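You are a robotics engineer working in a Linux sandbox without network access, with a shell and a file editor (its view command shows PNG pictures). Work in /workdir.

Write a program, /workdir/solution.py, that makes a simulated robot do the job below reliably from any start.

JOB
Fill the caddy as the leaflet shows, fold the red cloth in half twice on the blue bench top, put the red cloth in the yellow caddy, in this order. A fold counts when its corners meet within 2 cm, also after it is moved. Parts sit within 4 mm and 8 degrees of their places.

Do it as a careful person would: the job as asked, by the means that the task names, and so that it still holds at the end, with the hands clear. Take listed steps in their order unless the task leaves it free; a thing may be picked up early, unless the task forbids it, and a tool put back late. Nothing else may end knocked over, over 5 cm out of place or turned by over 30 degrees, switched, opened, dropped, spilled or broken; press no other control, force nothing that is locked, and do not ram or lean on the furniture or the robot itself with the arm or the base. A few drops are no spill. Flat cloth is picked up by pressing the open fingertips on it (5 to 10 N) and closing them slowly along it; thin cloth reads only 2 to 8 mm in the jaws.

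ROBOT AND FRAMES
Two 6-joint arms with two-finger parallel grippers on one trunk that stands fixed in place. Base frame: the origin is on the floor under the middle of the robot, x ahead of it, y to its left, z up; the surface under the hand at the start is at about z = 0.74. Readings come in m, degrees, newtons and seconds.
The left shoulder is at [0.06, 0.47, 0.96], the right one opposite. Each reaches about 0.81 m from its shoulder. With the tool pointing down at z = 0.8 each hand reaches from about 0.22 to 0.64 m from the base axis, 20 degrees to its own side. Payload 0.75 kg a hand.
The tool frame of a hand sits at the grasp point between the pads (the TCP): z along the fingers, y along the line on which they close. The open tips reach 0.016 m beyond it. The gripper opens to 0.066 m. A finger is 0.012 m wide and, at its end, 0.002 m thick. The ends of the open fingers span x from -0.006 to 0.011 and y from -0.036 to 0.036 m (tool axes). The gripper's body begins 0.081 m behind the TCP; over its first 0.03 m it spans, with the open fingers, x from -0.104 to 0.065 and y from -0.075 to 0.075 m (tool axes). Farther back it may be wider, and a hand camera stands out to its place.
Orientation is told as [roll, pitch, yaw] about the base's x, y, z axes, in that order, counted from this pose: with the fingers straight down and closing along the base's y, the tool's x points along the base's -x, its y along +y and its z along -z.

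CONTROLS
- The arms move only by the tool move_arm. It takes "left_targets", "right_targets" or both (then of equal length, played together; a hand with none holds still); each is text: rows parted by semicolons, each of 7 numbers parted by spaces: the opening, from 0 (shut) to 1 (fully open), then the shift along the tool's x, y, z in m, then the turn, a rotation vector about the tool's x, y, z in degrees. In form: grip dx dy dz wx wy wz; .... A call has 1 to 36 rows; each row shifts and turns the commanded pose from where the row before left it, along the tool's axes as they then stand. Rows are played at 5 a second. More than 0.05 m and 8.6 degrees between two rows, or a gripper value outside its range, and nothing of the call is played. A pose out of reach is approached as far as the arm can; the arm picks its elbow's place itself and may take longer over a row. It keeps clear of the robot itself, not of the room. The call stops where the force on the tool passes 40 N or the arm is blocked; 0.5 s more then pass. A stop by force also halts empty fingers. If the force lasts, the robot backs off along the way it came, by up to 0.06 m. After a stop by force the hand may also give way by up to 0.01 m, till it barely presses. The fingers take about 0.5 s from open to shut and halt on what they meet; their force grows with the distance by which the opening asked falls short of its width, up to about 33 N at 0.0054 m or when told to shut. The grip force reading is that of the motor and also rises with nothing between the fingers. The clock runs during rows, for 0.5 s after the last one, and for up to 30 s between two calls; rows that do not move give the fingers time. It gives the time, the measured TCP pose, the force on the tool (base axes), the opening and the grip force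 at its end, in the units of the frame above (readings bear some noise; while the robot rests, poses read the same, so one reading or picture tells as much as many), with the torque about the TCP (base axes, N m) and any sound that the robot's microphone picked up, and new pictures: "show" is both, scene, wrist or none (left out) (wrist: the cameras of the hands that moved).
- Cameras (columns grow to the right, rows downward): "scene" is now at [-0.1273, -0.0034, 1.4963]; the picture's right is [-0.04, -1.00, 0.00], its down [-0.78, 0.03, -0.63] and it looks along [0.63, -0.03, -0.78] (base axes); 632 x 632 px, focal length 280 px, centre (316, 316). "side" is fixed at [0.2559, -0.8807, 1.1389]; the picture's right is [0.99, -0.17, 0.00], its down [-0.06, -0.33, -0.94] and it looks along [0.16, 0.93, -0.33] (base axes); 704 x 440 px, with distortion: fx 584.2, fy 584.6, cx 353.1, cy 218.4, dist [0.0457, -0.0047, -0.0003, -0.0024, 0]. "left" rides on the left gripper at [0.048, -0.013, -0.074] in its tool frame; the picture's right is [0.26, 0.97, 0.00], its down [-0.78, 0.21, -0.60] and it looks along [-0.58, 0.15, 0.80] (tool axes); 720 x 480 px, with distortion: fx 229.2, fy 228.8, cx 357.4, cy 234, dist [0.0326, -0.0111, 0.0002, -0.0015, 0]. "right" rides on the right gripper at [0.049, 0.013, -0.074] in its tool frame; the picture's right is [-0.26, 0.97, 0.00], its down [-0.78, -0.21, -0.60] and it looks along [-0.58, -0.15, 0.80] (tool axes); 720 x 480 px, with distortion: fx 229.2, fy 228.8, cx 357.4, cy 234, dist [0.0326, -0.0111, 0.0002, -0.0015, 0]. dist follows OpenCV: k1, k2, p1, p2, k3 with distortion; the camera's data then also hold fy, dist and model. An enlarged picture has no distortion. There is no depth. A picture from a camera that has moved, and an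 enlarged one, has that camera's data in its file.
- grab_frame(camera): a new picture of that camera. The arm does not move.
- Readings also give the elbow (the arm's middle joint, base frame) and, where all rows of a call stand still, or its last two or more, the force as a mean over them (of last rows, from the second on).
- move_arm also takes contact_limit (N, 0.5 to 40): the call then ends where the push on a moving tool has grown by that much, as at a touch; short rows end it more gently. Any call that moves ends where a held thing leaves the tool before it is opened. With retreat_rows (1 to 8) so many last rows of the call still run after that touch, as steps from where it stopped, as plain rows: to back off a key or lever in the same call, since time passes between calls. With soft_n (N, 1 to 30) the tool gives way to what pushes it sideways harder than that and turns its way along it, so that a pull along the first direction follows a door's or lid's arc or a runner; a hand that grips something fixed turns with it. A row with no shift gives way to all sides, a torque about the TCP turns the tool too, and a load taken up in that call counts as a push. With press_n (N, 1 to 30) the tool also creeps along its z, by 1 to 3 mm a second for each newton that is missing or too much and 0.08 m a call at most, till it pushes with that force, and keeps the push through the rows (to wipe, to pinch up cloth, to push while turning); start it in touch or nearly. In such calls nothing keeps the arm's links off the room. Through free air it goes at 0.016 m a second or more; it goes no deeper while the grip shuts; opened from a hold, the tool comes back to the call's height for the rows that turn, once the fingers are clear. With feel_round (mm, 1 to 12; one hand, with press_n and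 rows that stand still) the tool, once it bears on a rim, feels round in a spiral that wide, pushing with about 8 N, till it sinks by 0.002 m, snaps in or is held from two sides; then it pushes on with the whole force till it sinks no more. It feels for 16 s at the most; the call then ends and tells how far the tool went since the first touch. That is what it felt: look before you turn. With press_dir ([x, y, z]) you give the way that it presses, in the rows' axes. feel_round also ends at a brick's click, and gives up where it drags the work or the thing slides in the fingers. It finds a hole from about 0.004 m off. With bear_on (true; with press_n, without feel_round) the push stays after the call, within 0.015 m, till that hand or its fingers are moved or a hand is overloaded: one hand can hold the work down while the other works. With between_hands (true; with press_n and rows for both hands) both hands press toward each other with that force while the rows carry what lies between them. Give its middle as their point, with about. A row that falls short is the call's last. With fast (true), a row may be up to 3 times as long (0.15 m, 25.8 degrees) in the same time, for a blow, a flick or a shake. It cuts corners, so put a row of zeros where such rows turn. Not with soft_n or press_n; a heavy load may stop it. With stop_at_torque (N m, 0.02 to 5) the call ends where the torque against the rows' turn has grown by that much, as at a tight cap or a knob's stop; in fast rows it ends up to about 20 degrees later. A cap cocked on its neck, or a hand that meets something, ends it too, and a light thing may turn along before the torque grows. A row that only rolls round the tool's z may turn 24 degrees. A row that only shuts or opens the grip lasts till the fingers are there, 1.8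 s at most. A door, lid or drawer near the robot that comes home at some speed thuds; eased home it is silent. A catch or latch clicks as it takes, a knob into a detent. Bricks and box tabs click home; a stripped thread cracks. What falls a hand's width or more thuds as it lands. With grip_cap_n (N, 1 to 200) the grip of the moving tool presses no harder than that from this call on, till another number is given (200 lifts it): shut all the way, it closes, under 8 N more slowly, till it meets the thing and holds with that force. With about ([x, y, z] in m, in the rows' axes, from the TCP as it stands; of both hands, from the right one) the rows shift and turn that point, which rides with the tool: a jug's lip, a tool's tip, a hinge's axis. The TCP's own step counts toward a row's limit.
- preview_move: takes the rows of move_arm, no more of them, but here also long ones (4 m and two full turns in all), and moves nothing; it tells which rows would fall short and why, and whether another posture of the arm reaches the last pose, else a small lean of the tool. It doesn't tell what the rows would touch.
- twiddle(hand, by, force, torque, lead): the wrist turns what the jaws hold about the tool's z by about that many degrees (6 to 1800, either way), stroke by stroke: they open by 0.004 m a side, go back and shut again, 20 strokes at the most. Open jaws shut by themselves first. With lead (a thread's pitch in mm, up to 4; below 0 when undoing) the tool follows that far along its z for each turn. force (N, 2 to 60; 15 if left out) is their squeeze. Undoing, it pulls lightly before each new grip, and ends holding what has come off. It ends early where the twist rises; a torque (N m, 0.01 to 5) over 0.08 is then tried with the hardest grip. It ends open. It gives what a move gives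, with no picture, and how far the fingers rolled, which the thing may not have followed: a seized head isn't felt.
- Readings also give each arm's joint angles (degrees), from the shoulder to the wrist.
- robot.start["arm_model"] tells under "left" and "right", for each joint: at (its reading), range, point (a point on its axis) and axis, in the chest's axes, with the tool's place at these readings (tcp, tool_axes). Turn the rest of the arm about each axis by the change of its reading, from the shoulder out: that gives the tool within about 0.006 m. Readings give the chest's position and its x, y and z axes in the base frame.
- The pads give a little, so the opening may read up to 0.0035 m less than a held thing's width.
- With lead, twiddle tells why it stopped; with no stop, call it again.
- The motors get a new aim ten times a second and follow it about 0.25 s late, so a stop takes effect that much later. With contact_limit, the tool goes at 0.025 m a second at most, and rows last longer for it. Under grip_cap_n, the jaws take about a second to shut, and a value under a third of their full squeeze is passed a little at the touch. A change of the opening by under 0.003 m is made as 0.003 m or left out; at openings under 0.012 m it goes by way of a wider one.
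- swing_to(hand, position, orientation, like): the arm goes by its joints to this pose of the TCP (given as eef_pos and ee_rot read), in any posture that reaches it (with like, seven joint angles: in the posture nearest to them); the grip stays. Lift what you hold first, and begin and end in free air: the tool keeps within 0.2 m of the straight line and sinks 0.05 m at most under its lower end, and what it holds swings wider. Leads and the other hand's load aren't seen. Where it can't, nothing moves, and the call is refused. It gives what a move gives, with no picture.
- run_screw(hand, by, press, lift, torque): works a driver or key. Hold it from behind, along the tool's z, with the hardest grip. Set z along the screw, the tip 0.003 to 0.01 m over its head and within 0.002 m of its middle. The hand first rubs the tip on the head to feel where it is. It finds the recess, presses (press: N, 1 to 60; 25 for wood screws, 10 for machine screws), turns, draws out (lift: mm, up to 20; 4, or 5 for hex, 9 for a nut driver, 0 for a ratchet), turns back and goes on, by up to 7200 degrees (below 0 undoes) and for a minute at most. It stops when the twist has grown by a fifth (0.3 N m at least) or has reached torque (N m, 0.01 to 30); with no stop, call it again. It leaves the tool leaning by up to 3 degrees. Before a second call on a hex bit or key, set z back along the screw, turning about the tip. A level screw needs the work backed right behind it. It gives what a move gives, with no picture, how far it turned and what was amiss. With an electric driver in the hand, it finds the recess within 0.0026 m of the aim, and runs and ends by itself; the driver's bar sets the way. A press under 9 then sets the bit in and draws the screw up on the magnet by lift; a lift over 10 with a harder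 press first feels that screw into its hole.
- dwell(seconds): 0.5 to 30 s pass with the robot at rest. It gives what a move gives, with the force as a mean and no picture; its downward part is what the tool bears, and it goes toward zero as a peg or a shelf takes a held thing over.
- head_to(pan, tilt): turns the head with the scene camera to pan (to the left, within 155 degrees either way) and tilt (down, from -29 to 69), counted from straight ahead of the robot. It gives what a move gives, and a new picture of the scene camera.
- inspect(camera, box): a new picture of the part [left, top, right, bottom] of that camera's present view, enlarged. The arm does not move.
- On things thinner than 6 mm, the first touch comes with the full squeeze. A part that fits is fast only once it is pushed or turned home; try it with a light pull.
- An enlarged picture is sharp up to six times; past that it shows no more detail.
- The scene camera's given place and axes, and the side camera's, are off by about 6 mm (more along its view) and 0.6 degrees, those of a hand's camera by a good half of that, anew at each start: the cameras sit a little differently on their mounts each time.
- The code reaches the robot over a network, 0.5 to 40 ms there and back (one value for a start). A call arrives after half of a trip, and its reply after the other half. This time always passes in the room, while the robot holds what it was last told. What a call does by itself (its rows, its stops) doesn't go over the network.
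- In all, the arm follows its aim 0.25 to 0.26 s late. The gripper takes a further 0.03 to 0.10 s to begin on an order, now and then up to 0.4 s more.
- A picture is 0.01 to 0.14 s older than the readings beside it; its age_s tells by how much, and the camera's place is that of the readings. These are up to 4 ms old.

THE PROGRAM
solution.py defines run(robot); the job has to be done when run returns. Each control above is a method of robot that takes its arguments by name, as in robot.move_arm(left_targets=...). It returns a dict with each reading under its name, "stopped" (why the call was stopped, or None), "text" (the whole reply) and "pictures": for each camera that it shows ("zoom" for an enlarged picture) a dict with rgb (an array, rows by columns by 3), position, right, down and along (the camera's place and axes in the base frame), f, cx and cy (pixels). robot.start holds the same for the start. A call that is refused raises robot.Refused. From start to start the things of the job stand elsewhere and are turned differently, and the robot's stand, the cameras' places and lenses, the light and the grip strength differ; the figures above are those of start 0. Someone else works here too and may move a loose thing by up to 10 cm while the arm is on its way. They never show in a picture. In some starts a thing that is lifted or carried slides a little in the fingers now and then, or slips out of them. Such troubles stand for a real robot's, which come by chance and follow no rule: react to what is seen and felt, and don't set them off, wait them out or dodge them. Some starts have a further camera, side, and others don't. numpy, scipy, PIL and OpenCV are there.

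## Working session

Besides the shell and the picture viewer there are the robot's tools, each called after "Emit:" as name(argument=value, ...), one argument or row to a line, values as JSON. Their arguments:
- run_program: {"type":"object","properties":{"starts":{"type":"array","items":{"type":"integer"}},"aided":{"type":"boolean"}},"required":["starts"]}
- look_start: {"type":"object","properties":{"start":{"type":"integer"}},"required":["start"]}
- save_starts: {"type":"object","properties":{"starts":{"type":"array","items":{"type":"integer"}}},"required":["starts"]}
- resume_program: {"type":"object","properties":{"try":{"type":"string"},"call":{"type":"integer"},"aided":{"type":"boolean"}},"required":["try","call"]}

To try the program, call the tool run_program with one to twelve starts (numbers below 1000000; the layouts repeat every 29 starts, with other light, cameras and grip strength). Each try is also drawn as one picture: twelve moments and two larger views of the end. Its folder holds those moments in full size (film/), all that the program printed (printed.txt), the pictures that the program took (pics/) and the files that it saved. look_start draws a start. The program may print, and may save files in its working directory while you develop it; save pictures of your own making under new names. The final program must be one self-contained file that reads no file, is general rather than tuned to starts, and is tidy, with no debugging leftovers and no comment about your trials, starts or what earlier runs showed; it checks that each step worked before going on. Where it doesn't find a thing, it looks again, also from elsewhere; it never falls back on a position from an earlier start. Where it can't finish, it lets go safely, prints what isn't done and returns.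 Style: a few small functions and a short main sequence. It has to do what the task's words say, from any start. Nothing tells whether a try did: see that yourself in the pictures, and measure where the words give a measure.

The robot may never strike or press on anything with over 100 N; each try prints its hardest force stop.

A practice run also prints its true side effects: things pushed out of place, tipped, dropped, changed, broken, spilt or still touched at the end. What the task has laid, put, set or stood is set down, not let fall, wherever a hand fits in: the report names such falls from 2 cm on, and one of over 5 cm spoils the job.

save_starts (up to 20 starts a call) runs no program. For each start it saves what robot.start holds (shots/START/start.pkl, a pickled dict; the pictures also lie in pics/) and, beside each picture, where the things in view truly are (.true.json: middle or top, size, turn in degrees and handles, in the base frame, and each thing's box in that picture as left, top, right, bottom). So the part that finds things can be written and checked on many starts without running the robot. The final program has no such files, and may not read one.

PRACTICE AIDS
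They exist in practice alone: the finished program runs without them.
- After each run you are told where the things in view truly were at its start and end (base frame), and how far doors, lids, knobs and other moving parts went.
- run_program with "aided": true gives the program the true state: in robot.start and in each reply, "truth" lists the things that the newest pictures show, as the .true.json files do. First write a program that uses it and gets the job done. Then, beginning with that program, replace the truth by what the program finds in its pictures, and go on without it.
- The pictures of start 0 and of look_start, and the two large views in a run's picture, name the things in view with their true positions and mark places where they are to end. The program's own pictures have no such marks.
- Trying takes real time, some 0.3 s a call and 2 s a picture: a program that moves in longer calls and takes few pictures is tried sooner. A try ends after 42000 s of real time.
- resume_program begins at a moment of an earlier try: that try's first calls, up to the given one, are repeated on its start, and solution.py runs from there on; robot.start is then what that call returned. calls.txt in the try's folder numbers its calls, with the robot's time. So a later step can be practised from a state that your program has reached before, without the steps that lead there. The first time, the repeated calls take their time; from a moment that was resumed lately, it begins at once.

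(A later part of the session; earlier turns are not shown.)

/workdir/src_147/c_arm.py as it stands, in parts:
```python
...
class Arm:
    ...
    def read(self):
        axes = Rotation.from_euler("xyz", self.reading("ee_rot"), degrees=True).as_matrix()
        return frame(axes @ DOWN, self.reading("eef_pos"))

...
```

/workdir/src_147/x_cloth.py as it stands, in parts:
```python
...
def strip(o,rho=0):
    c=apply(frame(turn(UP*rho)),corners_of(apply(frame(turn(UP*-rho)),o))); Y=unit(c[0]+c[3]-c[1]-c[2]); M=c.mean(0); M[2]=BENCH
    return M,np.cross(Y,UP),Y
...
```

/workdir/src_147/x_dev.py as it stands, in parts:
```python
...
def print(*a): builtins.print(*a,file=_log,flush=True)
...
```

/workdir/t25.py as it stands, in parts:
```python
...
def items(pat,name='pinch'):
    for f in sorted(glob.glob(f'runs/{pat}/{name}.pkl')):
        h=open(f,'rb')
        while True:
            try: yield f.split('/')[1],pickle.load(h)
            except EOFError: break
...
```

View /workdir/m1.png

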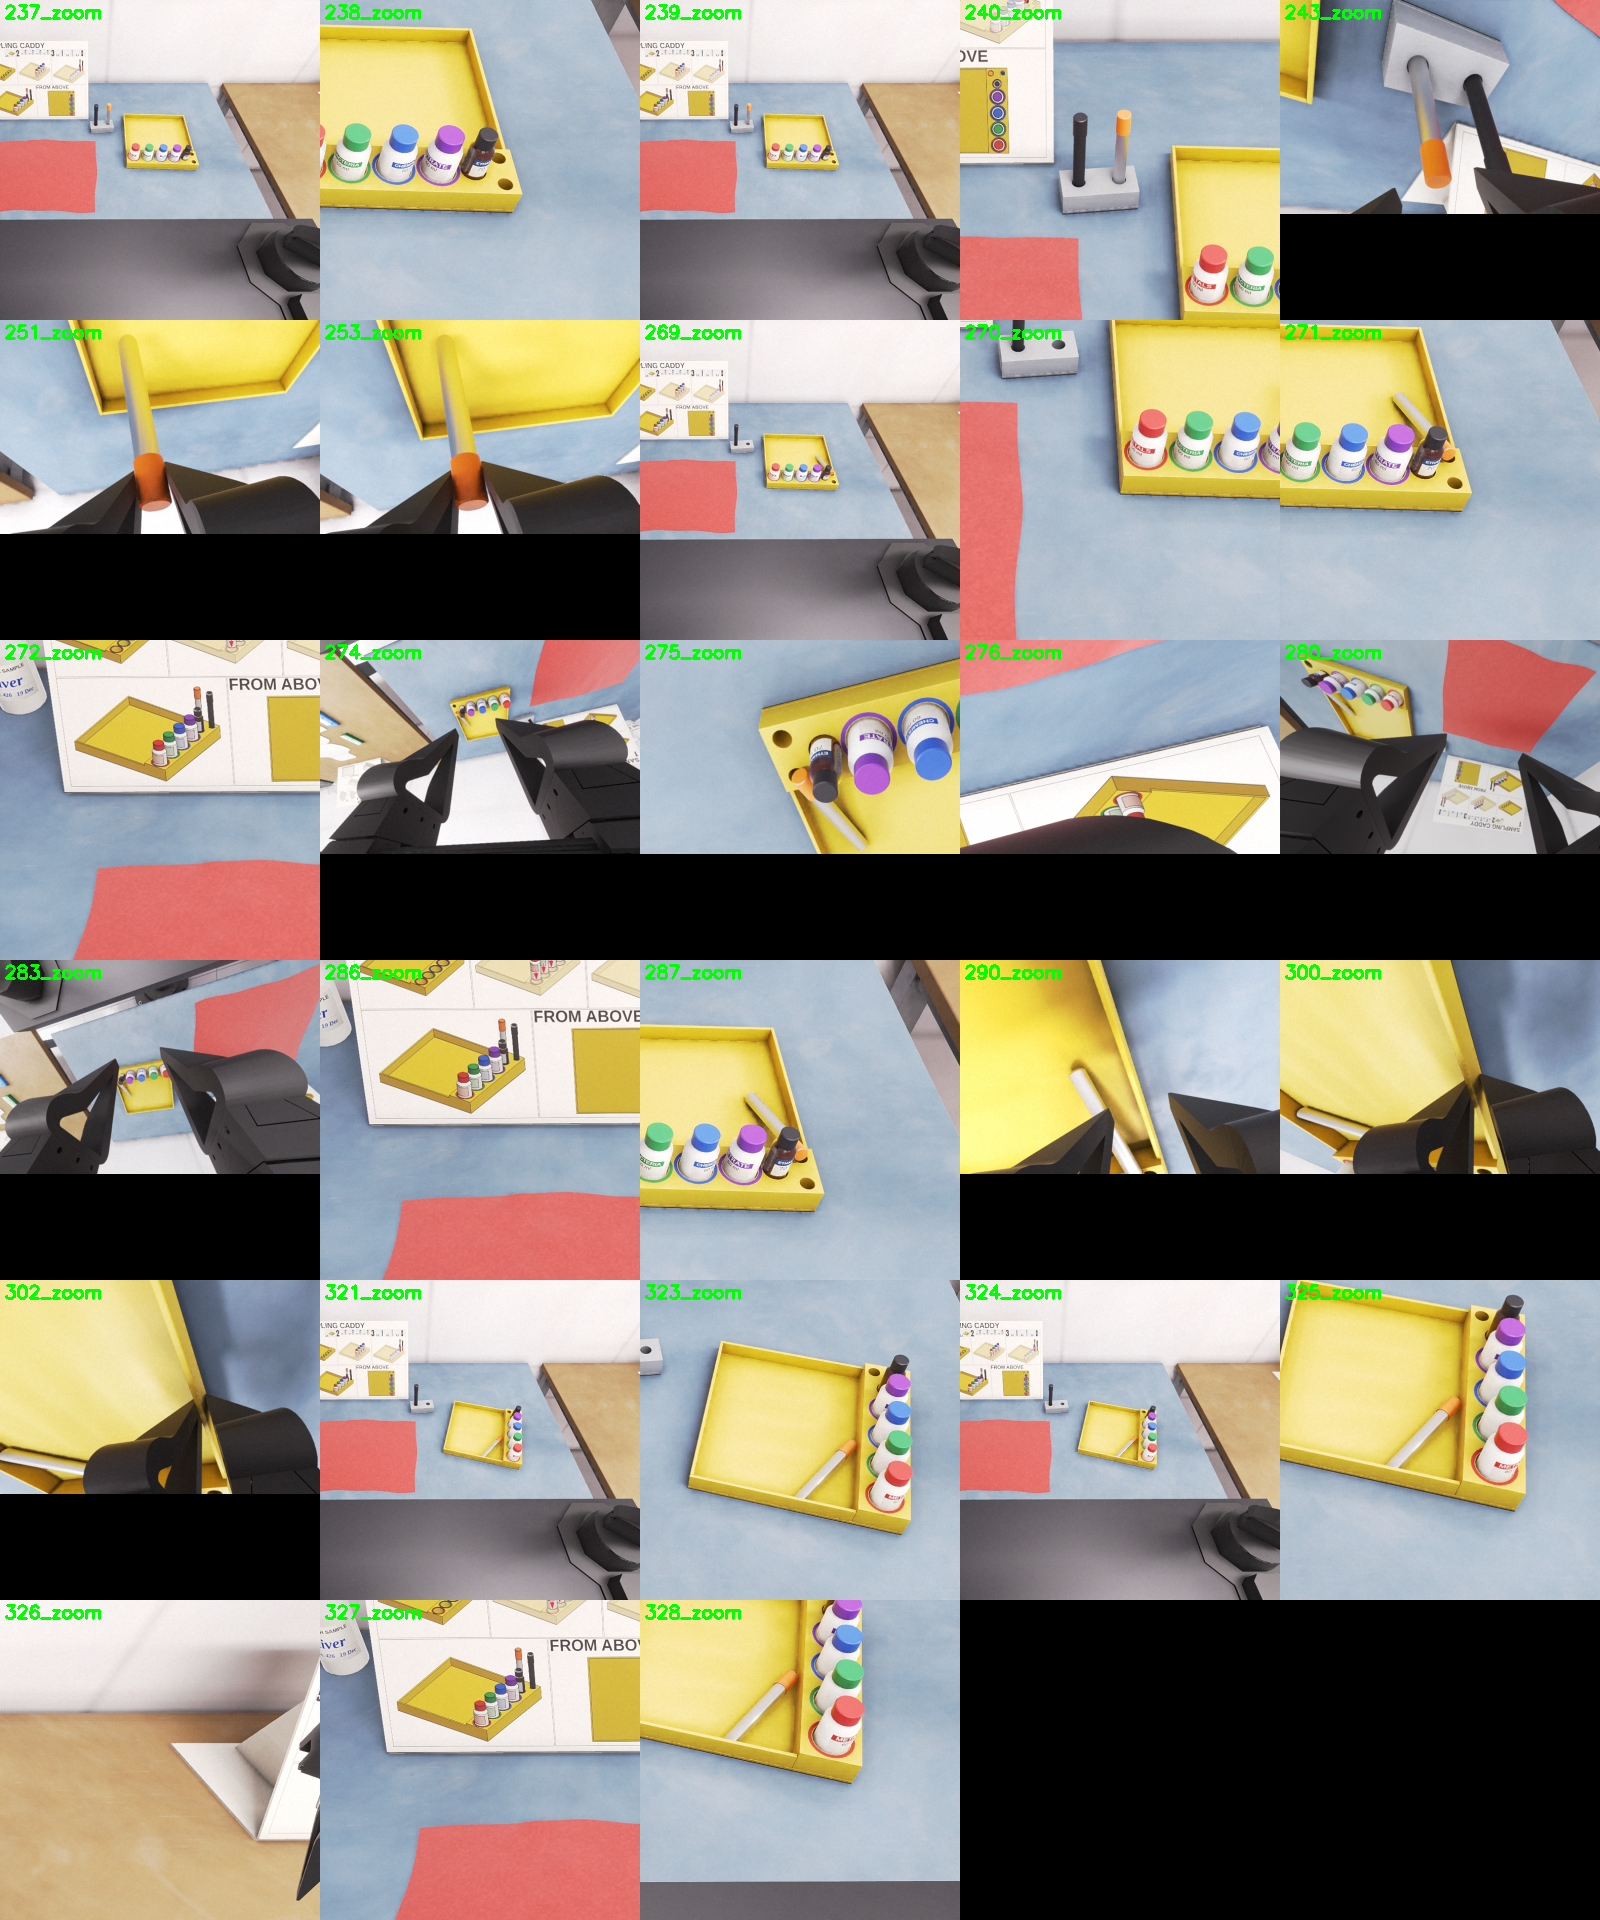

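```bash
cd /workdir && cat > t90.py <<'EOF'
import glob,re,collections
rows=[]
for f in sorted(glob.glob('runs/*/log.txt'),key=lambda f:int(f.split('/')[1].split('_')[0])):
    run,st=re.match(r'runs/(\d+)_start(\d+)',f).groups()
    if int(run)<95: continue
    L=open(f).read().split('\n'); part=None; seq=collections.defaultdict(list)
    for l in L:
        if l.startswith('loc '): part=l.split()[1]; loc=re.search(r'\[(.*?)\]',l)[1].split()[:2]
        if l.startswith('plan ') and part in('thermometer','marker'):
            g=re.findall(r'\[(.*?)\]',l)
            seq[part].append('%s(%.2f,%.2f)>(%.2f,%.2f,%.3f) t%s%s'%(l.split()[1][0],*map(float,loc),*map(float,g[0].split()),g[1].split()[0],' LY'*('LYING' in l)))
    for p,s in seq.items():
        rows.append((int(run),int(st),p,s))
n=len(rows); m=[r for r in rows if len(r[3])>1]
print(n,len(m))
for r in m: print(r[0],r[1],'L%d'%(r[1]%29),r[2][:4],' | '.join(r[3][:3]))
EOF
python3 t90.py; sed -n 236,272p runs/147_start310/calls.txt | cut -c1-220
```

```text
319 219
95 58 L0 ther r(0.62,0.00)>(0.28,-0.12,0.740) t48. | r(0.28,-0.12)>(0.57,-0.28,0.745) t0.
95 58 L0 mark l(0.62,0.05)>(0.28,-0.12,0.740) t38. | r(0.28,-0.12)>(0.57,-0.32,0.745) t0.
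96 114 L27 ther l(0.63,0.02)>(0.34,-0.16,0.740) t46. | l(0.63,0.01)>(0.34,-0.16,0.740) t46. | r(0.34,-0.17)>(0.39,-0.33,0.745) t0.
96 114 L27 mark l(0.63,0.06)>(0.38,-0.04,0.740) t38. | r(0.38,-0.04)>(0.36,-0.32,0.745) t0.
96 105 L18 ther l(0.61,0.04)>(0.42,-0.08,0.740) t36. | r(0.42,-0.08)>(0.37,-0.28,0.745) t0.
96 105 L18 mark l(0.61,0.09)>(0.40,-0.06,0.740) t28. | r(0.40,-0.06)>(0.35,-0.26,0.745) t0.
96 113 L26 ther r(0.61,-0.03)>(0.38,-0.04,0.740) t38. | r(0.37,-0.04)>(0.55,-0.12,0.745) t10.
96 113 L26 mark l(0.60,0.02)>(0.40,-0.06,0.740) t40. | r(0.40,-0.06)>(0.59,-0.12,0.745) t20.
96 100 L13 ther l(0.65,0.04)>(0.42,-0.13,0.745) t50. | r(0.42,-0.14)>(0.61,-0.24,0.745) t10.
96 100 L13 mark l(0.66,0.09)>(0.42,-0.10,0.745) t42. | r(0.43,-0.10)>(0.61,-0.28,0.745) t5.
96 111 L24 ther r(0.61,0.01)>(0.28,-0.44,0.740) t48. | r(0.28,-0.44)>(0.38,-0.30,0.745) t0.
96 111 L24 mark l(0.62,0.06)>(0.36,-0.04,0.740) t36. | r(0.36,-0.04)>(0.35,-0.30,0.745) t0.
96 95 L8 ther l(0.66,0.09)>(0.42,-0.08,0.740) t40. | r(0.42,-0.08)>(0.59,-0.33,0.745) t0.
96 95 L8 mark l(0.66,0.14)>(0.42,-0.08,0.740) t34. | r(0.42,-0.08)>(0.57,-0.35,0.745) t0.
96 88 L1 ther r(0.60,0.00)>(0.28,-0.42,0.740) t44. | r(0.28,-0.48)>(0.46,-0.36,0.745) t0.
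96 88 L1 mark l(0.61,0.05)>(0.42,-0.08,0.740) t36. | r(0.42,-0.08)>(0.43,-0.37,0.745) t0.
96 90 L3 ther l(0.63,0.05)>(0.42,-0.08,0.740) t42. | r(0.42,-0.08)>(0.39,-0.24,0.745) t0.
96 90 L3 mark l(0.60,0.09)>(0.40,-0.06,0.740) t28. | r(0.40,-0.06)>(0.37,-0.21,0.745) t0.
96 97 L10 ther r(0.60,-0.00)>(0.28,-0.42,0.740) t44. | r(0.27,-0.41)>(0.56,-0.28,0.745) t0.
96 97 L10 mark l(0.61,0.05)>(0.38,-0.11,0.745) t36. | r(0.37,-0.12)>(0.56,-0.32,0.745) t0.
96 104 L17 ther l(0.60,0.02)>(0.40,-0.11,0.745) t38. | r(0.40,-0.11)>(0.55,-0.28,0.745) t0.
96 104 L17 mark l(0.59,0.07)>(0.34,-0.02,0.740) t28. | r(0.34,-0.02)>(0.55,-0.31,0.745) t0.
97 141 L25 ther r(0.61,-0.02)>(0.50,-0.17,0.745) t42. | r(0.51,-0.17)>(0.57,-0.28,0.745) t0.
97 141 L25 mark l(0.60,0.03)>(0.38,-0.11,0.745) t38. | r(0.38,-0.11)>(0.57,-0.32,0.745) t0.
97 122 L6 ther r(0.67,-0.17)>(0.54,-0.24,0.740) t32. | r(0.54,-0.24)>(0.43,-0.47,0.745) t0.
97 122 L6 mark r(0.69,-0.13)>(0.56,-0.28,0.740) t44. | r(0.56,-0.28)>(0.41,-0.45,0.745) t0.
97 116 L0 ther r(0.62,0.01)>(0.51,-0.17,0.745) t50. | r(0.51,-0.16)>(0.57,-0.28,0.745) t0.
97 116 L0 mark l(0.63,0.05)>(0.39,-0.11,0.745) t40. | l(0.62,0.05)>(0.39,-0.11,0.745) t38. | r(0.39,-0.11)>(0.57,-0.32,0.745) t0.
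97 125 L9 mark r(0.65,-0.12)>(0.52,-0.20,0.740) t34. | r(0.52,-0.20)>(0.38,-0.47,0.745) t0.
97 131 L15 mark r(0.60,-0.04)>(0.50,-0.16,0.740) t34. | r(0.50,-0.16)>(0.46,-0.23,0.745) t0.
97 130 L14 mark r(0.62,-0.04)>(0.54,-0.24,0.745) t38. | r(0.54,-0.23)>(0.57,-0.41,0.745) t0.
97 127 L11 ther r(0.59,-0.02)>(0.38,-0.04,0.740) t36. | r(0.38,-0.04)>(0.32,-0.27,0.745) t0.
97 127 L11 mark l(0.59,0.03)>(0.42,-0.08,0.740) t36. | r(0.42,-0.08)>(0.31,-0.23,0.745) t0.
103 23 L23 ther r(0.63,-0.07)>(0.50,-0.16,0.740) t38. | r(0.50,-0.16)>(0.55,-0.22,0.745) t0.
103 23 L23 mark r(0.62,-0.03)>(0.50,-0.16,0.740) t42. | r(0.50,-0.16)>(0.59,-0.21,0.745) t10.
103 13 L13 ther l(0.66,0.05)>(0.43,-0.12,0.745) t48. | r(0.42,-0.12)>(0.62,-0.23,0.745) t15.
103 13 L13 mark l(0.65,0.10)>(0.43,-0.09,0.745) t38. | r(0.43,-0.09)>(0.62,-0.26,0.745) t10.
103 10 L10 ther r(0.60,0.00)>(0.46,-0.11,0.745) t44. | r(0.47,-0.10)>(0.57,-0.28,0.745) t0. | r(0.47,-0.10)>(0.57,-0.28,0.745) t0.
103 19 L19 mark r(0.62,-0.06)>(0.50,-0.16,0.740) t34. | r(0.50,-0.16)>(0.38,-0.46,0.745) t0.
103 22 L22 ther r(0.68,-0.13)>(0.57,-0.32,0.745) t40. | r(0.57,-0.32)>(0.44,-0.41,0.745) t0.
103 22 L22 mark r(0.67,-0.08)>(0.57,-0.32,0.745) t46. | r(0.57,-0.33)>(0.41,-0.41,0.745) t0.
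103 24 L24 ther r(0.62,0.01)>(0.56,-0.24,0.745) t50. | r(0.56,-0.24)>(0.39,-0.31,0.745) t0.
103 24 L24 mark l(0.63,0.06)>(0.38,-0.04,0.740) t38. | r(0.38,-0.04)>(0.36,-0.30,0.745) t0.
103 20 L20 ther r(0.62,-0.07)>(0.42,-0.08,0.740) t34. | r(0.42,-0.08)>(0.46,-0.36,0.745) t0.
103 20 L20 mark r(0.61,-0.02)>(0.57,-0.34,0.745) t42. | r(0.57,-0.34)>(0.42,-0.36,0.745) t0.
103 8 L8 ther l(0.65,0.08)>(0.42,-0.08,0.740) t40. | r(0.42,-0.08)>(0.58,-0.34,0.745) t0.
103 8 L8 mark l(0.65,0.12)>(0.40,-0.06,0.740) t32. | r(0.40,-0.06)>(0.56,-0.37,0.745) t0.
103 26 L26 ther r(0.61,-0.02)>(0.38,-0.04,0.740) t42. | r(0.38,-0.04)>(0.56,-0.11,0.745) t15.
103 26 L26 mark l(0.61,0.03)>(0.38,-0.04,0.740) t40. | r(0.38,-0.04)>(0.60,-0.11,0.745) t25.
110 10 L10 ther r(0.60,0.00)>(0.46,-0.11,0.745) t44. | r(0.46,-0.10)>(0.57,-0.28,0.745) t0.
110 10 L10 mark l(0.61,0.05)>(0.34,-0.02,0.740) t34. | r(0.33,-0.02)>(0.57,-0.32,0.745) t0.
110 0 L0 ther r(0.61,0.01)>(0.50,-0.17,0.745) t46. | r(0.51,-0.17)>(0.57,-0.28,0.745) t0.
110 0 L0 mark l(0.62,0.05)>(0.34,-0.02,0.740) t36. | r(0.34,-0.02)>(0.57,-0.32,0.745) t0.
110 9 L9 mark r(0.67,-0.12)>(0.57,-0.32,0.745) t38. | r(0.57,-0.32)>(0.39,-0.47,0.745) t0.
110 19 L19 mark r(0.62,-0.06)>(0.50,-0.16,0.740) t36. | r(0.50,-0.15)>(0.38,-0.46,0.745) t0.
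110 6 L6 ther r(0.67,-0.16)>(0.54,-0.24,0.740) t32. | r(0.54,-0.24)>(0.44,-0.47,0.745) t0.
110 6 L6 mark r(0.69,-0.12)>(0.52,-0.20,0.740) t44. | r(0.52,-0.20)>(0.42,-0.44,0.745) t0.
110 26 L26 ther r(0.62,-0.02)>(0.38,-0.04,0.740) t44. | r(0.37,-0.03)>(0.56,-0.11,0.745) t15.
110 26 L26 mark l(0.61,0.03)>(0.38,-0.04,0.740) t40. | r(0.38,-0.04)>(0.60,-0.11,0.745) t25.
110 20 L20 ther r(0.62,-0.07)>(0.42,-0.08,0.740) t34. | r(0.42,-0.08)>(0.46,-0.36,0.745) t0.
110 20 L20 mark r(0.61,-0.02)>(0.57,-0.34,0.745) t42. | r(0.57,-0.34)>(0.42,-0.36,0.745) t0.
110 3 L3 ther l(0.64,0.03)>(0.44,-0.12,0.740) t48. | r(0.44,-0.12)>(0.40,-0.26,0.745) t0. | r(0.44,-0.12)>(0.40,-0.26,0.745) t0.
110 3 L3 mark l(0.61,0.07)>(0.42,-0.08,0.740) t34. | r(0.42,-0.08)>(0.38,-0.23,0.745) t0.
110 8 L8 ther l(0.65,0.08)>(0.42,-0.08,0.740) t40. | r(0.42,-0.08)>(0.58,-0.34,0.745) t0.
110 8 L8 mark l(0.65,0.12)>(0.42,-0.08,0.740) t34. | r(0.42,-0.08)>(0.56,-0.37,0.745) t0.
110 11 L11 ther r(0.61,-0.03)>(0.38,-0.04,0.740) t40. | r(0.38,-0.04)>(0.34,-0.27,0.745) t0.
110 11 L11 mark l(0.64,0.02)>(0.44,-0.12,0.740) t48. | r(0.44,-0.12)>(0.33,-0.24,0.745) t0.
110 1 L1 ther r(0.60,-0.01)>(0.52,-0.19,0.745) t40. | r(0.51,-0.19)>(0.45,-0.36,0.745) t0.
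110 1 L1 mark l(0.60,0.04)>(0.42,-0.08,0.740) t36. | r(0.42,-0.08)>(0.42,-0.38,0.745) t0.
115 159 L14 mark r(0.60,-0.04)>(0.53,-0.20,0.745) t36. | r(0.53,-0.20)>(0.56,-0.41,0.745) t0.
115 163 L18 ther l(0.62,0.04)>(0.42,-0.08,0.740) t40. | r(0.41,-0.08)>(0.38,-0.29,0.745) t0.
115 163 L18 mark l(0.61,0.09)>(0.40,-0.06,0.740) t26. | r(0.40,-0.06)>(0.36,-0.27,0.745) t0.
115 162 L17 ther l(0.62,0.02)>(0.42,-0.11,0.745) t44. | r(0.43,-0.12)>(0.57,-0.28,0.745) t0.
115 162 L17 mark l(0.62,0.07)>(0.34,-0.02,0.740) t34. | r(0.34,-0.02)>(0.57,-0.32,0.745) t0.
115 160 L15 mark r(0.60,-0.05)>(0.50,-0.16,0.740) t34. | r(0.51,-0.16)>(0.47,-0.23,0.745) t0.
115 170 L25 ther r(0.61,-0.03)>(0.46,-0.12,0.745) t38. | r(0.47,-0.12)>(0.57,-0.29,0.745) t0.
115 170 L25 mark l(0.61,0.02)>(0.38,-0.12,0.745) t42. | r(0.38,-0.12)>(0.57,-0.33,0.745) t0.
115 172 L27 ther l(0.60,0.02)>(0.34,-0.08,0.740) t40. | r(0.34,-0.08)>(0.37,-0.32,0.745) t0.
115 172 L27 mark l(0.61,0.08)>(0.38,-0.04,0.740) t30. | l(0.61,0.08)>(0.38,-0.04,0.740) t30. | l(0.61,0.08)>(0.38,-0.04,0.740) t30.
115 169 L24 ther r(0.60,0.01)>(0.52,-0.19,0.745) t44. | r(0.52,-0.19)>(0.37,-0.31,0.745) t0.
115 169 L24 mark l(0.60,0.05)>(0.36,-0.04,0.740) t34. | r(0.36,-0.05)>(0.34,-0.30,0.745) t0.
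117 172 L27 ther l(0.61,0.02)>(0.34,-0.08,0.740) t40. | r(0.34,-0.08)>(0.37,-0.32,0.745) t0.
117 172 L27 mark l(0.61,0.07)>(0.38,-0.04,0.740) t30. | r(0.38,-0.04)>(0.34,-0.31,0.745) t0.
117 162 L17 ther l(0.61,0.02)>(0.42,-0.11,0.745) t44. | r(0.42,-0.11)>(0.57,-0.28,0.745) t0.
117 162 L17 mark l(0.61,0.07)>(0.34,-0.02,0.740) t34. | r(0.34,-0.02)>(0.57,-0.32,0.745) t0.
117 187 L13 ther l(0.65,0.05)>(0.41,-0.12,0.745) t46. | r(0.42,-0.12)>(0.60,-0.23,0.745) t10.
117 187 L13 mark l(0.65,0.10)>(0.41,-0.09,0.745) t36. | r(0.42,-0.09)>(0.60,-0.27,0.745) t5.
117 177 L3 ther l(0.65,0.04)>(0.44,-0.12,0.740) t48. | r(0.44,-0.12)>(0.40,-0.25,0.745) t0.
117 177 L3 mark l(0.62,0.08)>(0.40,-0.06,0.740) t32. | r(0.40,-0.06)>(0.38,-0.22,0.745) t0.
117 182 L8 ther l(0.66,0.07)>(0.44,-0.10,0.740) t44. | r(0.44,-0.10)>(0.59,-0.35,0.745) t0.
117 182 L8 mark l(0.66,0.12)>(0.42,-0.08,0.740) t36. | r(0.42,-0.08)>(0.56,-0.38,0.745) t0.
117 180 L6 mark r(0.67,-0.14)>(0.59,-0.56,0.745) t36. | r(0.59,-0.56)>(0.41,-0.46,0.745) t0.
117 159 L14 mark r(0.60,-0.04)>(0.53,-0.20,0.745) t36. | r(0.53,-0.20)>(0.56,-0.41,0.745) t0.
121 201 L27 ther l(0.62,0.03)>(0.34,-0.14,0.740) t44. | r(0.34,-0.14)>(0.39,-0.32,0.745) t0.
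121 201 L27 mark l(0.63,0.07)>(0.38,-0.04,0.740) t36. | r(0.38,-0.04)>(0.36,-0.31,0.745) t0.
121 214 L11 ther r(0.61,-0.00)>(0.58,-0.35,0.745) t44. | r(0.59,-0.35)>(0.35,-0.26,0.745) t0.
121 214 L11 mark l(0.61,0.04)>(0.42,-0.08,0.740) t38. | r(0.42,-0.08)>(0.34,-0.22,0.745) t0.
121 188 L14 mark r(0.61,-0.04)>(0.54,-0.24,0.745) t38. | r(0.54,-0.24)>(0.57,-0.41,0.745) t0.
121 203 L0 ther r(0.60,-0.00)>(0.48,-0.14,0.745) t42. | r(0.49,-0.14)>(0.56,-0.29,0.745) t0.
121 203 L0 mark l(0.60,0.05)>(0.34,-0.02,0.740) t34. | r(0.34,-0.02)>(0.56,-0.32,0.745) t0.
121 223 L20 ther r(0.62,-0.06)>(0.57,-0.32,0.745) t36. | r(0.57,-0.33)>(0.46,-0.35,0.745) t0. | r(0.57,-0.33)>(0.46,-0.35,0.745) t0.
121 223 L20 mark r(0.61,-0.01)>(0.57,-0.32,0.745) t46. | r(0.58,-0.33)>(0.42,-0.35,0.745) t0.
121 225 L22 ther r(0.66,-0.14)>(0.50,-0.16,0.740) t34. | r(0.50,-0.16)>(0.42,-0.43,0.745) t0.
121 225 L22 mark r(0.66,-0.10)>(0.50,-0.16,0.740) t38. | r(0.50,-0.16)>(0.38,-0.42,0.745) t0.
121 212 L9 mark r(0.65,-0.12)>(0.50,-0.16,0.740) t34. | r(0.50,-0.16)>(0.37,-0.46,0.745) t0.
121 216 L13 ther l(0.64,0.06)>(0.42,-0.11,0.745) t44. | r(0.42,-0.11)>(0.61,-0.22,0.745) t15.
121 216 L13 mark l(0.65,0.10)>(0.42,-0.08,0.745) t36. | r(0.42,-0.08)>(0.61,-0.26,0.745) t5.
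121 213 L10 ther r(0.61,-0.01)>(0.47,-0.12,0.745) t44. | r(0.47,-0.12)>(0.58,-0.29,0.745) t0.
121 213 L10 mark l(0.62,0.04)>(0.39,-0.12,0.745) t40. | r(0.38,-0.12)>(0.58,-0.33,0.745) t0.
121 204 L1 ther l(0.62,0.01)>(0.32,-0.16,0.740) t46. | r(0.32,-0.16)>(0.48,-0.35,0.745) t0.
121 204 L1 mark l(0.63,0.06)>(0.42,-0.08,0.740) t38. | r(0.42,-0.08)>(0.45,-0.36,0.745) t0.
121 209 L6 mark r(0.68,-0.13)>(0.56,-0.28,0.740) t40. | r(0.56,-0.27)>(0.40,-0.45,0.745) t0.
130 10 L10 ther r(0.47,-0.49)>(0.56,-0.50,0.747) t90. LY | r(0.47,-0.49)>(0.56,-0.50,0.747) t90. LY | r(0.47,-0.49)>(0.56,-0.50,0.747) t90. LY
130 11 L11 mark r(0.27,-0.14)>(0.33,-0.24,0.745) t0. | r(0.27,-0.14)>(0.33,-0.24,0.745) t0. | r(0.27,-0.14)>(0.33,-0.24,0.745) t0.
130 1 L1 ther r(0.23,-0.13)>(0.37,0.01,0.747) t90. LY | r(0.37,0.01)>(0.32,0.02,0.740) t60. LY | r(0.37,0.01)>(0.32,0.02,0.740) t60. LY
132 1 L1 ther r(0.26,-0.41)>(0.44,-0.48,0.747) t90. LY | r(0.42,-0.48)>(0.40,-0.48,0.740) t70. LY | r(0.40,-0.49)>(0.38,-0.46,0.740) t60. LY
133 5 L5 mark r(0.65,-0.23)>(0.59,-0.33,0.745) t70. LY | r(0.60,-0.33)>(0.43,-0.12,0.745) t0. | r(0.43,-0.57)>(0.34,-0.50,0.747) t90. LY
133 11 L11 mark r(0.38,-0.05)>(0.33,-0.24,0.745) t0. | r(0.51,-0.05)>(0.42,-0.36,0.752) t90. LY | r(0.42,-0.36)>(0.42,-0.40,0.745) t70. LY
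133 8 L8 mark r(0.24,-0.13)>(0.56,-0.37,0.745) t0. | r(0.68,-0.53)>(0.43,-0.01,0.747) t90. LY | r(0.27,-0.51)>(0.36,-0.02,0.747) t90. LY
133 10 L10 ther r(0.39,-0.44)>(0.44,-0.46,0.747) t90. LY | r(0.39,-0.44)>(0.44,-0.46,0.747) t90. LY | r(0.39,-0.44)>(0.44,-0.46,0.747) t90. LY
133 7 L7 ther r(0.55,-0.50)>(0.51,-0.65,0.747) t90. LY | r(0.50,-0.65)>(0.48,-0.62,0.740) t60. LY | r(0.32,-0.22)>(0.37,-0.25,0.752) t90. LY
134 250 L18 ther l(0.62,0.03)>(0.42,-0.08,0.740) t42. | r(0.42,-0.08)>(0.38,-0.29,0.745) t0. | r(0.42,-0.08)>(0.38,-0.29,0.745) t0.
134 250 L18 mark l(0.63,0.09)>(0.40,-0.06,0.740) t32. | r(0.40,-0.06)>(0.36,-0.27,0.745) t0.
134 245 L13 ther l(0.66,0.05)>(0.43,-0.12,0.745) t50. | r(0.43,-0.13)>(0.62,-0.23,0.745) t15.
134 245 L13 mark l(0.67,0.10)>(0.43,-0.09,0.745) t40. | r(0.43,-0.09)>(0.62,-0.27,0.745) t10.
134 246 L14 mark r(0.62,-0.05)>(0.54,-0.25,0.745) t36. | r(0.54,-0.25)>(0.57,-0.43,0.745) t0.
134 241 L9 mark r(0.65,-0.11)>(0.50,-0.16,0.740) t34. | r(0.50,-0.16)>(0.37,-0.46,0.745) t0.
134 242 L10 ther r(0.60,0.01)>(0.45,-0.10,0.745) t44. | r(0.46,-0.10)>(0.56,-0.28,0.745) t0.
134 242 L10 mark l(0.60,0.05)>(0.34,-0.02,0.740) t34. | r(0.34,-0.02)>(0.56,-0.31,0.745) t0.
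134 236 L4 ther l(0.63,0.22)>(0.28,-0.06,0.740) t16. | r(0.28,-0.06)>(0.37,-0.16,0.745) t0.
134 236 L4 mark l(0.63,0.27)>(0.28,-0.04,0.740) t10. | r(0.28,-0.04)>(0.34,-0.16,0.745) t0.
134 243 L11 ther r(0.60,-0.01)>(0.38,-0.04,0.740) t42. | r(0.38,-0.04)>(0.34,-0.26,0.745) t0.
134 243 L11 mark l(0.62,0.04)>(0.42,-0.08,0.740) t40. | r(0.42,-0.08)>(0.33,-0.23,0.745) t0.
134 247 L15 mark r(0.62,-0.05)>(0.50,-0.16,0.740) t36. | r(0.50,-0.16)>(0.48,-0.23,0.745) t0.
134 240 L8 ther l(0.65,0.08)>(0.42,-0.08,0.740) t38. | r(0.42,-0.08)>(0.58,-0.33,0.745) t0.
134 240 L8 mark l(0.66,0.13)>(0.40,-0.06,0.740) t32. | r(0.40,-0.06)>(0.56,-0.36,0.745) t0.
134 249 L17 ther l(0.61,0.01)>(0.38,-0.12,0.745) t44. | r(0.39,-0.12)>(0.57,-0.29,0.745) t0.
134 249 L17 mark l(0.62,0.07)>(0.34,-0.02,0.740) t34. | r(0.34,-0.02)>(0.57,-0.33,0.745) t0.
136 254 L22 ther r(0.67,-0.13)>(0.59,-0.37,0.745) t38. | r(0.59,-0.37)>(0.44,-0.42,0.745) t0.
136 254 L22 mark r(0.67,-0.09)>(0.57,-0.29,0.745) t44. | r(0.57,-0.29)>(0.40,-0.41,0.745) t0.
136 256 L24 ther r(0.60,0.01)>(0.56,-0.28,0.745) t46. | r(0.57,-0.29)>(0.38,-0.30,0.745) t0.
136 256 L24 mark l(0.62,0.06)>(0.36,-0.04,0.740) t36. | r(0.36,-0.04)>(0.35,-0.30,0.745) t0.
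136 252 L20 ther r(0.62,-0.07)>(0.42,-0.08,0.740) t32. | r(0.41,-0.08)>(0.46,-0.37,0.745) t0.
136 252 L20 mark r(0.61,-0.03)>(0.42,-0.08,0.740) t40. | r(0.42,-0.08)>(0.42,-0.37,0.745) t0.
136 259 L27 ther l(0.61,0.03)>(0.38,-0.04,0.740) t38. | r(0.38,-0.04)>(0.38,-0.31,0.745) t0.
136 259 L27 mark l(0.61,0.08)>(0.38,-0.04,0.740) t30. | r(0.38,-0.04)>(0.35,-0.30,0.745) t0.
136 258 L26 ther r(0.61,-0.03)>(0.38,-0.04,0.740) t40. | r(0.38,-0.04)>(0.56,-0.12,0.745) t15.
136 258 L26 mark l(0.61,0.02)>(0.40,-0.06,0.740) t42. | r(0.40,-0.06)>(0.59,-0.12,0.745) t20.
136 240 L8 ther l(0.65,0.08)>(0.42,-0.08,0.740) t40. | r(0.42,-0.08)>(0.58,-0.33,0.745) t0.
136 240 L8 mark l(0.66,0.13)>(0.40,-0.06,0.740) t32. | r(0.40,-0.06)>(0.56,-0.36,0.745) t0.
136 251 L19 mark r(0.62,-0.04)>(0.53,-0.23,0.745) t38. | r(0.53,-0.22)>(0.38,-0.44,0.745) t0.
136 243 L11 ther r(0.60,-0.01)>(0.38,-0.04,0.740) t42. | r(0.38,-0.04)>(0.34,-0.26,0.745) t0.
136 243 L11 mark l(0.62,0.04)>(0.42,-0.08,0.740) t40. | r(0.41,-0.08)>(0.33,-0.23,0.745) t0.
136 257 L25 ther r(0.60,-0.02)>(0.45,-0.12,0.745) t38. | r(0.46,-0.11)>(0.56,-0.29,0.745) t0.
136 257 L25 mark l(0.60,0.03)>(0.34,-0.02,0.740) t36. | r(0.34,-0.02)>(0.56,-0.32,0.745) t0.
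136 255 L23 ther r(0.63,-0.08)>(0.50,-0.16,0.740) t36. | r(0.49,-0.15)>(0.55,-0.23,0.745) t0.
136 255 L23 mark r(0.61,-0.03)>(0.50,-0.16,0.740) t40. | r(0.50,-0.16)>(0.58,-0.22,0.745) t5.
137 262 L1 ther l(0.60,0.02)>(0.40,-0.06,0.740) t38. | r(0.40,-0.06)>(0.47,-0.34,0.745) t0.
137 262 L1 mark l(0.61,0.07)>(0.40,-0.06,0.740) t34. | r(0.40,-0.06)>(0.43,-0.35,0.745) t0.
137 264 L3 ther l(0.64,0.04)>(0.42,-0.12,0.740) t46. | r(0.42,-0.12)>(0.40,-0.25,0.745) t0.
137 264 L3 mark l(0.62,0.08)>(0.40,-0.06,0.740) t32. | r(0.40,-0.06)>(0.38,-0.22,0.745) t0.
137 261 L0 ther r(0.62,-0.01)>(0.47,-0.12,0.745) t46. | r(0.47,-0.12)>(0.58,-0.29,0.745) t0.
137 261 L0 mark l(0.62,0.04)>(0.39,-0.12,0.745) t42. | r(0.39,-0.12)>(0.58,-0.33,0.745) t0.
137 271 L10 ther r(0.61,-0.00)>(0.46,-0.11,0.745) t44. | r(0.47,-0.06)>(0.42,-0.11,0.745) t60. LY | r(0.46,-0.06)>(0.42,-0.11,0.745) t70. LY
137 271 L10 mark l(0.61,0.04)>(0.38,-0.11,0.745) t38. | r(0.39,-0.11)>(0.57,-0.32,0.745) t0.
137 267 L6 ther r(0.68,-0.18)>(0.54,-0.24,0.740) t32. | r(0.54,-0.24)>(0.43,-0.48,0.745) t0.
137 267 L6 mark r(0.70,-0.14)>(0.56,-0.28,0.740) t44. | r(0.56,-0.28)>(0.42,-0.45,0.745) t0.
137 270 L9 mark r(0.66,-0.12)>(0.50,-0.16,0.740) t34. | r(0.50,-0.16)>(0.38,-0.47,0.745) t0.
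137 272 L11 ther r(0.61,-0.01)>(0.38,-0.04,0.740) t44. | r(0.38,-0.04)>(0.34,-0.26,0.745) t0.
137 272 L11 mark l(0.62,0.04)>(0.42,-0.08,0.740) t40. | r(0.42,-0.08)>(0.33,-0.22,0.745) t0.
137 269 L8 ther l(0.66,0.08)>(0.44,-0.10,0.740) t44. | r(0.44,-0.10)>(0.60,-0.34,0.745) t0.
137 269 L8 mark l(0.67,0.13)>(0.42,-0.08,0.740) t36. | r(0.42,-0.08)>(0.58,-0.37,0.745) t0.
138 274 L13 ther l(0.66,0.04)>(0.47,-0.13,0.745) t52. | r(0.47,-0.13)>(0.61,-0.24,0.745) t10.
138 274 L13 mark l(0.66,0.09)>(0.43,-0.10,0.745) t40. | r(0.43,-0.10)>(0.61,-0.28,0.745) t5.
138 271 L10 ther r(0.61,-0.00)>(0.46,-0.11,0.745) t44. | r(0.47,-0.06)>(0.42,-0.11,0.745) t60. LY | r(0.47,-0.06)>(0.26,-0.14,0.747) t90. LY
138 271 L10 mark l(0.62,0.04)>(0.38,-0.11,0.745) t38. | r(0.38,-0.11)>(0.57,-0.32,0.745) t0.
138 258 L26 ther r(0.61,-0.03)>(0.38,-0.04,0.740) t40. | r(0.38,-0.04)>(0.56,-0.12,0.745) t15.
138 258 L26 mark l(0.61,0.02)>(0.40,-0.06,0.740) t42. | r(0.41,-0.06)>(0.59,-0.12,0.745) t20.
138 272 L11 ther r(0.60,-0.01)>(0.38,-0.04,0.740) t42. | r(0.38,-0.03)>(0.34,-0.26,0.745) t0.
138 272 L11 mark l(0.61,0.04)>(0.42,-0.08,0.740) t38. | r(0.42,-0.08)>(0.33,-0.22,0.745) t0.
138 280 L19 mark r(0.63,-0.05)>(0.54,-0.23,0.745) t40. | r(0.54,-0.23)>(0.39,-0.45,0.745) t0.
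138 279 L18 ther l(0.61,0.04)>(0.42,-0.08,0.740) t36. | r(0.42,-0.08)>(0.38,-0.28,0.745) t0.
138 279 L18 mark l(0.62,0.09)>(0.40,-0.06,0.740) t30. | l(0.68,0.09)>(0.38,-0.14,0.740) t46.
138 276 L15 mark r(0.61,-0.04)>(0.50,-0.16,0.740) t36. | r(0.49,-0.16)>(0.48,-0.23,0.745) t0.
138 278 L17 ther l(0.62,0.02)>(0.42,-0.11,0.745) t42. | r(0.43,-0.11)>(0.57,-0.28,0.745) t0.
138 278 L17 mark l(0.61,0.08)>(0.34,-0.02,0.740) t30. | r(0.34,-0.02)>(0.57,-0.32,0.745) t0.
138 275 L14 mark r(0.60,-0.05)>(0.46,-0.12,0.740) t34. | r(0.46,-0.12)>(0.55,-0.42,0.745) t0.
144 291 L1 ther r(0.62,0.00)>(0.57,-0.17,0.745) t48. | r(0.57,-0.18)>(0.48,-0.36,0.745) t10.
144 291 L1 mark l(0.63,0.05)>(0.42,-0.08,0.740) t40. | r(0.42,-0.08)>(0.45,-0.37,0.745) t0.
144 286 L25 ther r(0.61,-0.01)>(0.50,-0.16,0.745) t44. | r(0.50,-0.16)>(0.57,-0.27,0.745) t0.
144 286 L25 mark l(0.60,0.04)>(0.38,-0.10,0.745) t34. | r(0.38,-0.10)>(0.57,-0.30,0.745) t0.
144 287 L26 ther r(0.61,-0.03)>(0.38,-0.04,0.740) t38. | r(0.38,-0.04)>(0.55,-0.12,0.745) t10.
144 287 L26 mark l(0.60,0.02)>(0.40,-0.06,0.740) t40. | r(0.40,-0.06)>(0.59,-0.12,0.745) t20.
144 283 L22 ther r(0.66,-0.13)>(0.58,-0.33,0.745) t34. | r(0.57,-0.32)>(0.42,-0.41,0.745) t0.
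144 283 L22 mark r(0.65,-0.08)>(0.58,-0.33,0.745) t40. | r(0.58,-0.33)>(0.38,-0.41,0.745) t0.
144 281 L20 mark r(0.61,-0.02)>(0.57,-0.34,0.745) t42. | r(0.57,-0.34)>(0.42,-0.36,0.745) t0.
144 290 L0 ther r(0.59,-0.01)>(0.38,-0.04,0.740) t40. | r(0.38,-0.04)>(0.55,-0.30,0.745) t0.
144 290 L0 mark l(0.60,0.04)>(0.38,-0.04,0.740) t36. | r(0.38,-0.04)>(0.55,-0.33,0.745) t0.
144 289 L28 ther r(0.59,-0.18)>(0.48,-0.46,0.745) t10. | r(0.49,-0.46)>(0.48,-0.46,0.745) t0. | r(0.48,-0.46)>(0.48,-0.46,0.745) t0.
144 285 L24 ther r(0.60,0.01)>(0.57,-0.24,0.745) t46. | r(0.58,-0.25)>(0.38,-0.31,0.745) t0.
144 285 L24 mark l(0.61,0.06)>(0.38,-0.04,0.740) t34. | r(0.38,-0.04)>(0.35,-0.30,0.745) t0.
144 288 L27 ther l(0.62,0.01)>(0.34,-0.16,0.740) t46. | r(0.34,-0.16)>(0.39,-0.33,0.745) t0.
144 288 L27 mark l(0.62,0.06)>(0.38,-0.04,0.740) t38. | r(0.38,-0.04)>(0.35,-0.32,0.745) t0.
144 284 L23 ther r(0.63,-0.08)>(0.50,-0.16,0.740) t36. | r(0.50,-0.16)>(0.55,-0.23,0.745) t0.
144 284 L23 mark r(0.62,-0.03)>(0.50,-0.16,0.740) t42. | r(0.50,-0.16)>(0.59,-0.22,0.745) t10.
145 301 L11 ther r(0.60,-0.02)>(0.38,-0.04,0.740) t38. | r(0.38,-0.04)>(0.33,-0.27,0.745) t0.
145 301 L11 mark l(0.61,0.03)>(0.42,-0.08,0.740) t40. | r(0.42,-0.08)>(0.32,-0.23,0.745) t0.
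145 305 L15 mark r(0.60,-0.04)>(0.50,-0.16,0.740) t34. | r(0.50,-0.16)>(0.47,-0.23,0.745) t0.
145 304 L14 mark r(0.61,-0.06)>(0.53,-0.23,0.745) t34. | r(0.53,-0.23)>(0.56,-0.44,0.745) t0.
145 299 L9 mark r(0.67,-0.10)>(0.57,-0.27,0.745) t40. | r(0.58,-0.27)>(0.39,-0.45,0.745) t0.
145 293 L3 ther l(0.65,0.04)>(0.40,-0.14,0.740) t48. | r(0.40,-0.14)>(0.40,-0.25,0.745) t0.
145 293 L3 mark l(0.62,0.08)>(0.40,-0.06,0.740) t34. | r(0.40,-0.06)>(0.38,-0.22,0.745) t0.
145 300 L10 ther r(0.61,-0.00)>(0.46,-0.11,0.745) t44. | r(0.47,-0.11)>(0.57,-0.28,0.745) t0.
145 300 L10 mark l(0.63,0.05)>(0.38,-0.11,0.745) t42. | r(0.39,-0.11)>(0.57,-0.32,0.745) t0.
145 303 L13 ther l(0.65,0.04)>(0.42,-0.12,0.745) t46. | r(0.42,-0.12)>(0.61,-0.23,0.745) t10.
145 303 L13 mark l(0.65,0.09)>(0.42,-0.09,0.745) t38. | r(0.42,-0.09)>(0.61,-0.27,0.745) t5.
145 296 L6 mark r(0.68,-0.13)>(0.56,-0.28,0.740) t40. | r(0.56,-0.27)>(0.40,-0.45,0.745) t0.
145 298 L8 ther l(0.66,0.08)>(0.42,-0.08,0.740) t42. | r(0.42,-0.08)>(0.59,-0.34,0.745) t0.
145 298 L8 mark l(0.67,0.13)>(0.42,-0.08,0.740) t36. | r(0.42,-0.08)>(0.57,-0.36,0.745) t0.
236 253.1 s swing_to
237 253.1 s inspect
238 253.6 s inspect
239 254.2 s inspect
240 254.8 s inspect
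241 257.8 s swing_to
242 257.9 s inspect
243 258.1 s inspect
244 258.8 s inspect
245 261.8 s swing_to
246 264.4 s swing_to
247 264.5 s inspect
248 267.5 s swing_to
249 269.8 s swing_to
250 269.8 s inspect
251 272.4 s swing_to
252 272.8 s inspect
253 273.0 s inspect
254 277.2 s swing_to
255 278.5 s move_arm
256 278.6 s inspect
257 281.7 s move_arm
258 282.4 s move_arm
259 290.4 s move_arm
260 292.9 s move_arm
261 300.7 s move_arm
262 305.9 s move_arm
263 307.7 s move_arm
264 307.7 s inspect
265 309.6 s move_arm
266 309.6 s inspect
267 311.1 s move_arm
268 311.8 s move_arm
269 312.5 s move_arm
270 313.2 s move_arm
271 314.0 s move_arm
272 314.7 s move_arm
```

```bash
cd /workdir && grep -A22 "^plan.*" runs/138_start271/log.txt | grep -A24 "take thermometer" | head -26 | cut -c1-200; cat > t91.py <<'EOF'
import glob,re,collections,numpy as np
D=collections.defaultdict(list)
for f in sorted(glob.glob('runs/*/log.txt'),key=lambda f:int(f.split('/')[1].split('_')[0])):
    run,st=re.match(r'runs/(\d+)_start(\d+)',f).groups()
    if int(run)<110: continue
    for l in open(f):
        if l.startswith('plan '):
            g=re.findall(r'\[(.*?)\]',l); z=float(g[0].split()[2]); ly='LYING' in l
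        if l.startswith('stood ') and l.split()[1] in('thermometer','marker') and not ly:
            D[l.split()[1],z>0.742].append((run,st,l.split(None,2)[2].strip()))
for k,v in D.items():
    print(k,len(v),v[:2])
    print('  ',sorted([float(re.findall(r'[-\d.]+',x[2])[-1]) for x in v if re.findall(r'[-\d.]+',x[2])])[::-1][:40])
EOF
python3 t91.py
```

```text
take thermometer right 0.74 [-10.    0.2   4.5  -0.4   0.5  -0. ]
shut r t 247.6 [ 0.601 -0.002  0.86 ] [-1.3  1.2  0.   0.3  0.2  0.3] F [-10.0, -9.5, 1.1] gap 0.0146 23.3
held 1 0.8 0.81 [-1.1  0.5  2.1 -1.2  0.7 -0. ] [-2.6 -0.5  2.  -1.8  1.8  0. ] foot [79.5 -1.4 80.2] cap [-1.6  0.2  0.2]
held 2 0.83 0.65 [-0.7 -0.4 -0.1 -0.3  0.5 -0. ] [ 4.3  2.1 -0.3  0.8 -1.6 -0. ] foot [80.1 -1.3 79.7] cap [-1.7  0.1  0.4]
  low [-1.7  0.2 31.1] 0.002 0.0 [0.5, 3.0, 4.0]
  low [-2.1  0.3 28.1] 0.002 0.0 [-0.4, 1.4, 3.5]
  low [-1.4  1.1 26.9] 0.002 0.3 [1.1, 3.6, 3.5]
  low [-3.9  1.3 23.7] 0.002 0.0 [0.9, 2.3, 3.2]
  low [-3.4  0.5 22.1] 0.002 0.0 [0.0, 3.2, 4.9]
TEXT 262.6 right hand out of reach, approached as far as the arm can: row 1 (row 1: the arm can't take that pose from this posture; short by 0.009 m and 2.0 degrees)
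TEXT 265.6 right hand out of reach, approached as far as the arm can: row 1 (row 1: the arm can't take that pose from this posture; short by 0.012 m and 1.0 degrees)
a hand has fallen short of its aim; trying again
over 160 1.2
cand thermometer 0.003 0.01 [ 0.504 -0.615  0.743] [-0.     0.002  1.   ]
cand thermometer 0.06 0.04 [ 0.488 -0.595  0.739] [ 0.036 -0.056  0.998]
cand thermometer 0.003 0.1 [ 0.498 -0.54   0.74 ] [0.002 0.001 1.   ]
cand thermometer 0.06 0.09 [ 0.494 -0.536  0.74 ] [0.062 0.055 0.997]
cand thermometer 0.003 0.0 [ 0.401 -0.616  0.742] [-0.002  0.     1.   ]
cand thermometer 0.06 0.03 [ 0.415 -0.626  0.744] [-0.041 -0.014  0.999]
cand thermometer 0.003 0.36 [ 0.744 -0.51   0.744] [-0.    -0.001  1.   ]
cand thermometer 0.06 0.4 [ 0.758 -0.518  0.74 ] [-0.068  0.045  0.997]
cand thermometer 0.003 0.14 [ 0.479 -0.526  0.743] [ 0.001 -0.     1.   ]
--
plan right [ 0.421 -0.11   0.745] [  60. -178.    0.] LYING
take thermometer right 0.44 [ -5.  -10.5 -14.6  -0.2   5.1  -1.3]
opened r t 323.7 [ 0.322 -0.069  0.803] [ 1.2 -1.  -2.4 -0.1 -0.4 -0.2] F [2.2, 3.1, 3.1] gap 0.0518 0.0
('thermometer', True) 30 [('110', '10', '(array([-2. , -4. , -0.5]), 142, 1)'), ('110', '0', '(array([-2. , -2. , -0.5]), 158, 1)')]
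   [89.0, 2.0, 2.0, 2.0, 2.0, 2.0, 2.0, 2.0, 2.0, 1.0, 1.0, 1.0, 1.0, 1.0, 1.0, 1.0, 1.0, 1.0, 1.0, 1.0, 1.0, 1.0, 0.0, 0.0, 0.0, 0.0, 0.0, 0.0, 0.0, 0.0]
('marker', False) 65 [('110', '10', '(array([ 3.6,  1.2, -0.5]), -157, 2)'), ('110', '0', '(array([ 1.9,  2.3, -0.5]), -153, 0)')]
   [3.0, 3.0, 3.0, 2.0, 2.0, 2.0, 2.0, 2.0, 2.0, 2.0, 2.0, 2.0, 2.0, 2.0, 2.0, 1.0, 1.0, 1.0, 1.0, 1.0, 1.0, 1.0, 1.0, 1.0, 1.0, 1.0, 1.0, 1.0, 1.0, 1.0, 1.0, 1.0, 1.0, 1.0, 1.0, 1.0, 1.0, 1.0, 1.0, 1.0]
('marker', True) 31 [('110', '9', '(array([-1.3,  0.9, -0.5]), -153, 2)'), ('110', '20', '(array([-1.8,  2. , -0.5]), -155, 1)')]
   [177.0, 176.0, 3.0, 3.0, 3.0, 2.0, 2.0, 2.0, 2.0, 2.0, 2.0, 2.0, 2.0, 1.0, 1.0, 1.0, 1.0, 1.0, 1.0, 1.0, 1.0, 1.0, 1.0, 1.0, 1.0, 1.0, 1.0, 1.0, 1.0, 0.0, 0.0]
('thermometer', False) 40 [('110', '6', '(array([ 1.1,  0.6, -0.5]), -169, 1)'), ('110', '26', '(array([ 3.8, -6.3, -0.5]), 125, 1)')]
   [7.0, 2.0, 2.0, 2.0, 2.0, 2.0, 2.0, 2.0, 2.0, 2.0, 2.0, 2.0, 2.0, 1.0, 1.0, 1.0, 1.0, 1.0, 1.0, 1.0, 1.0, 1.0, 1.0, 1.0, 1.0, 1.0, 1.0, 1.0, 1.0, 1.0, 1.0, 1.0, 1.0, 1.0, 0.0, 0.0, 0.0, 0.0, 0.0, 0.0]
```

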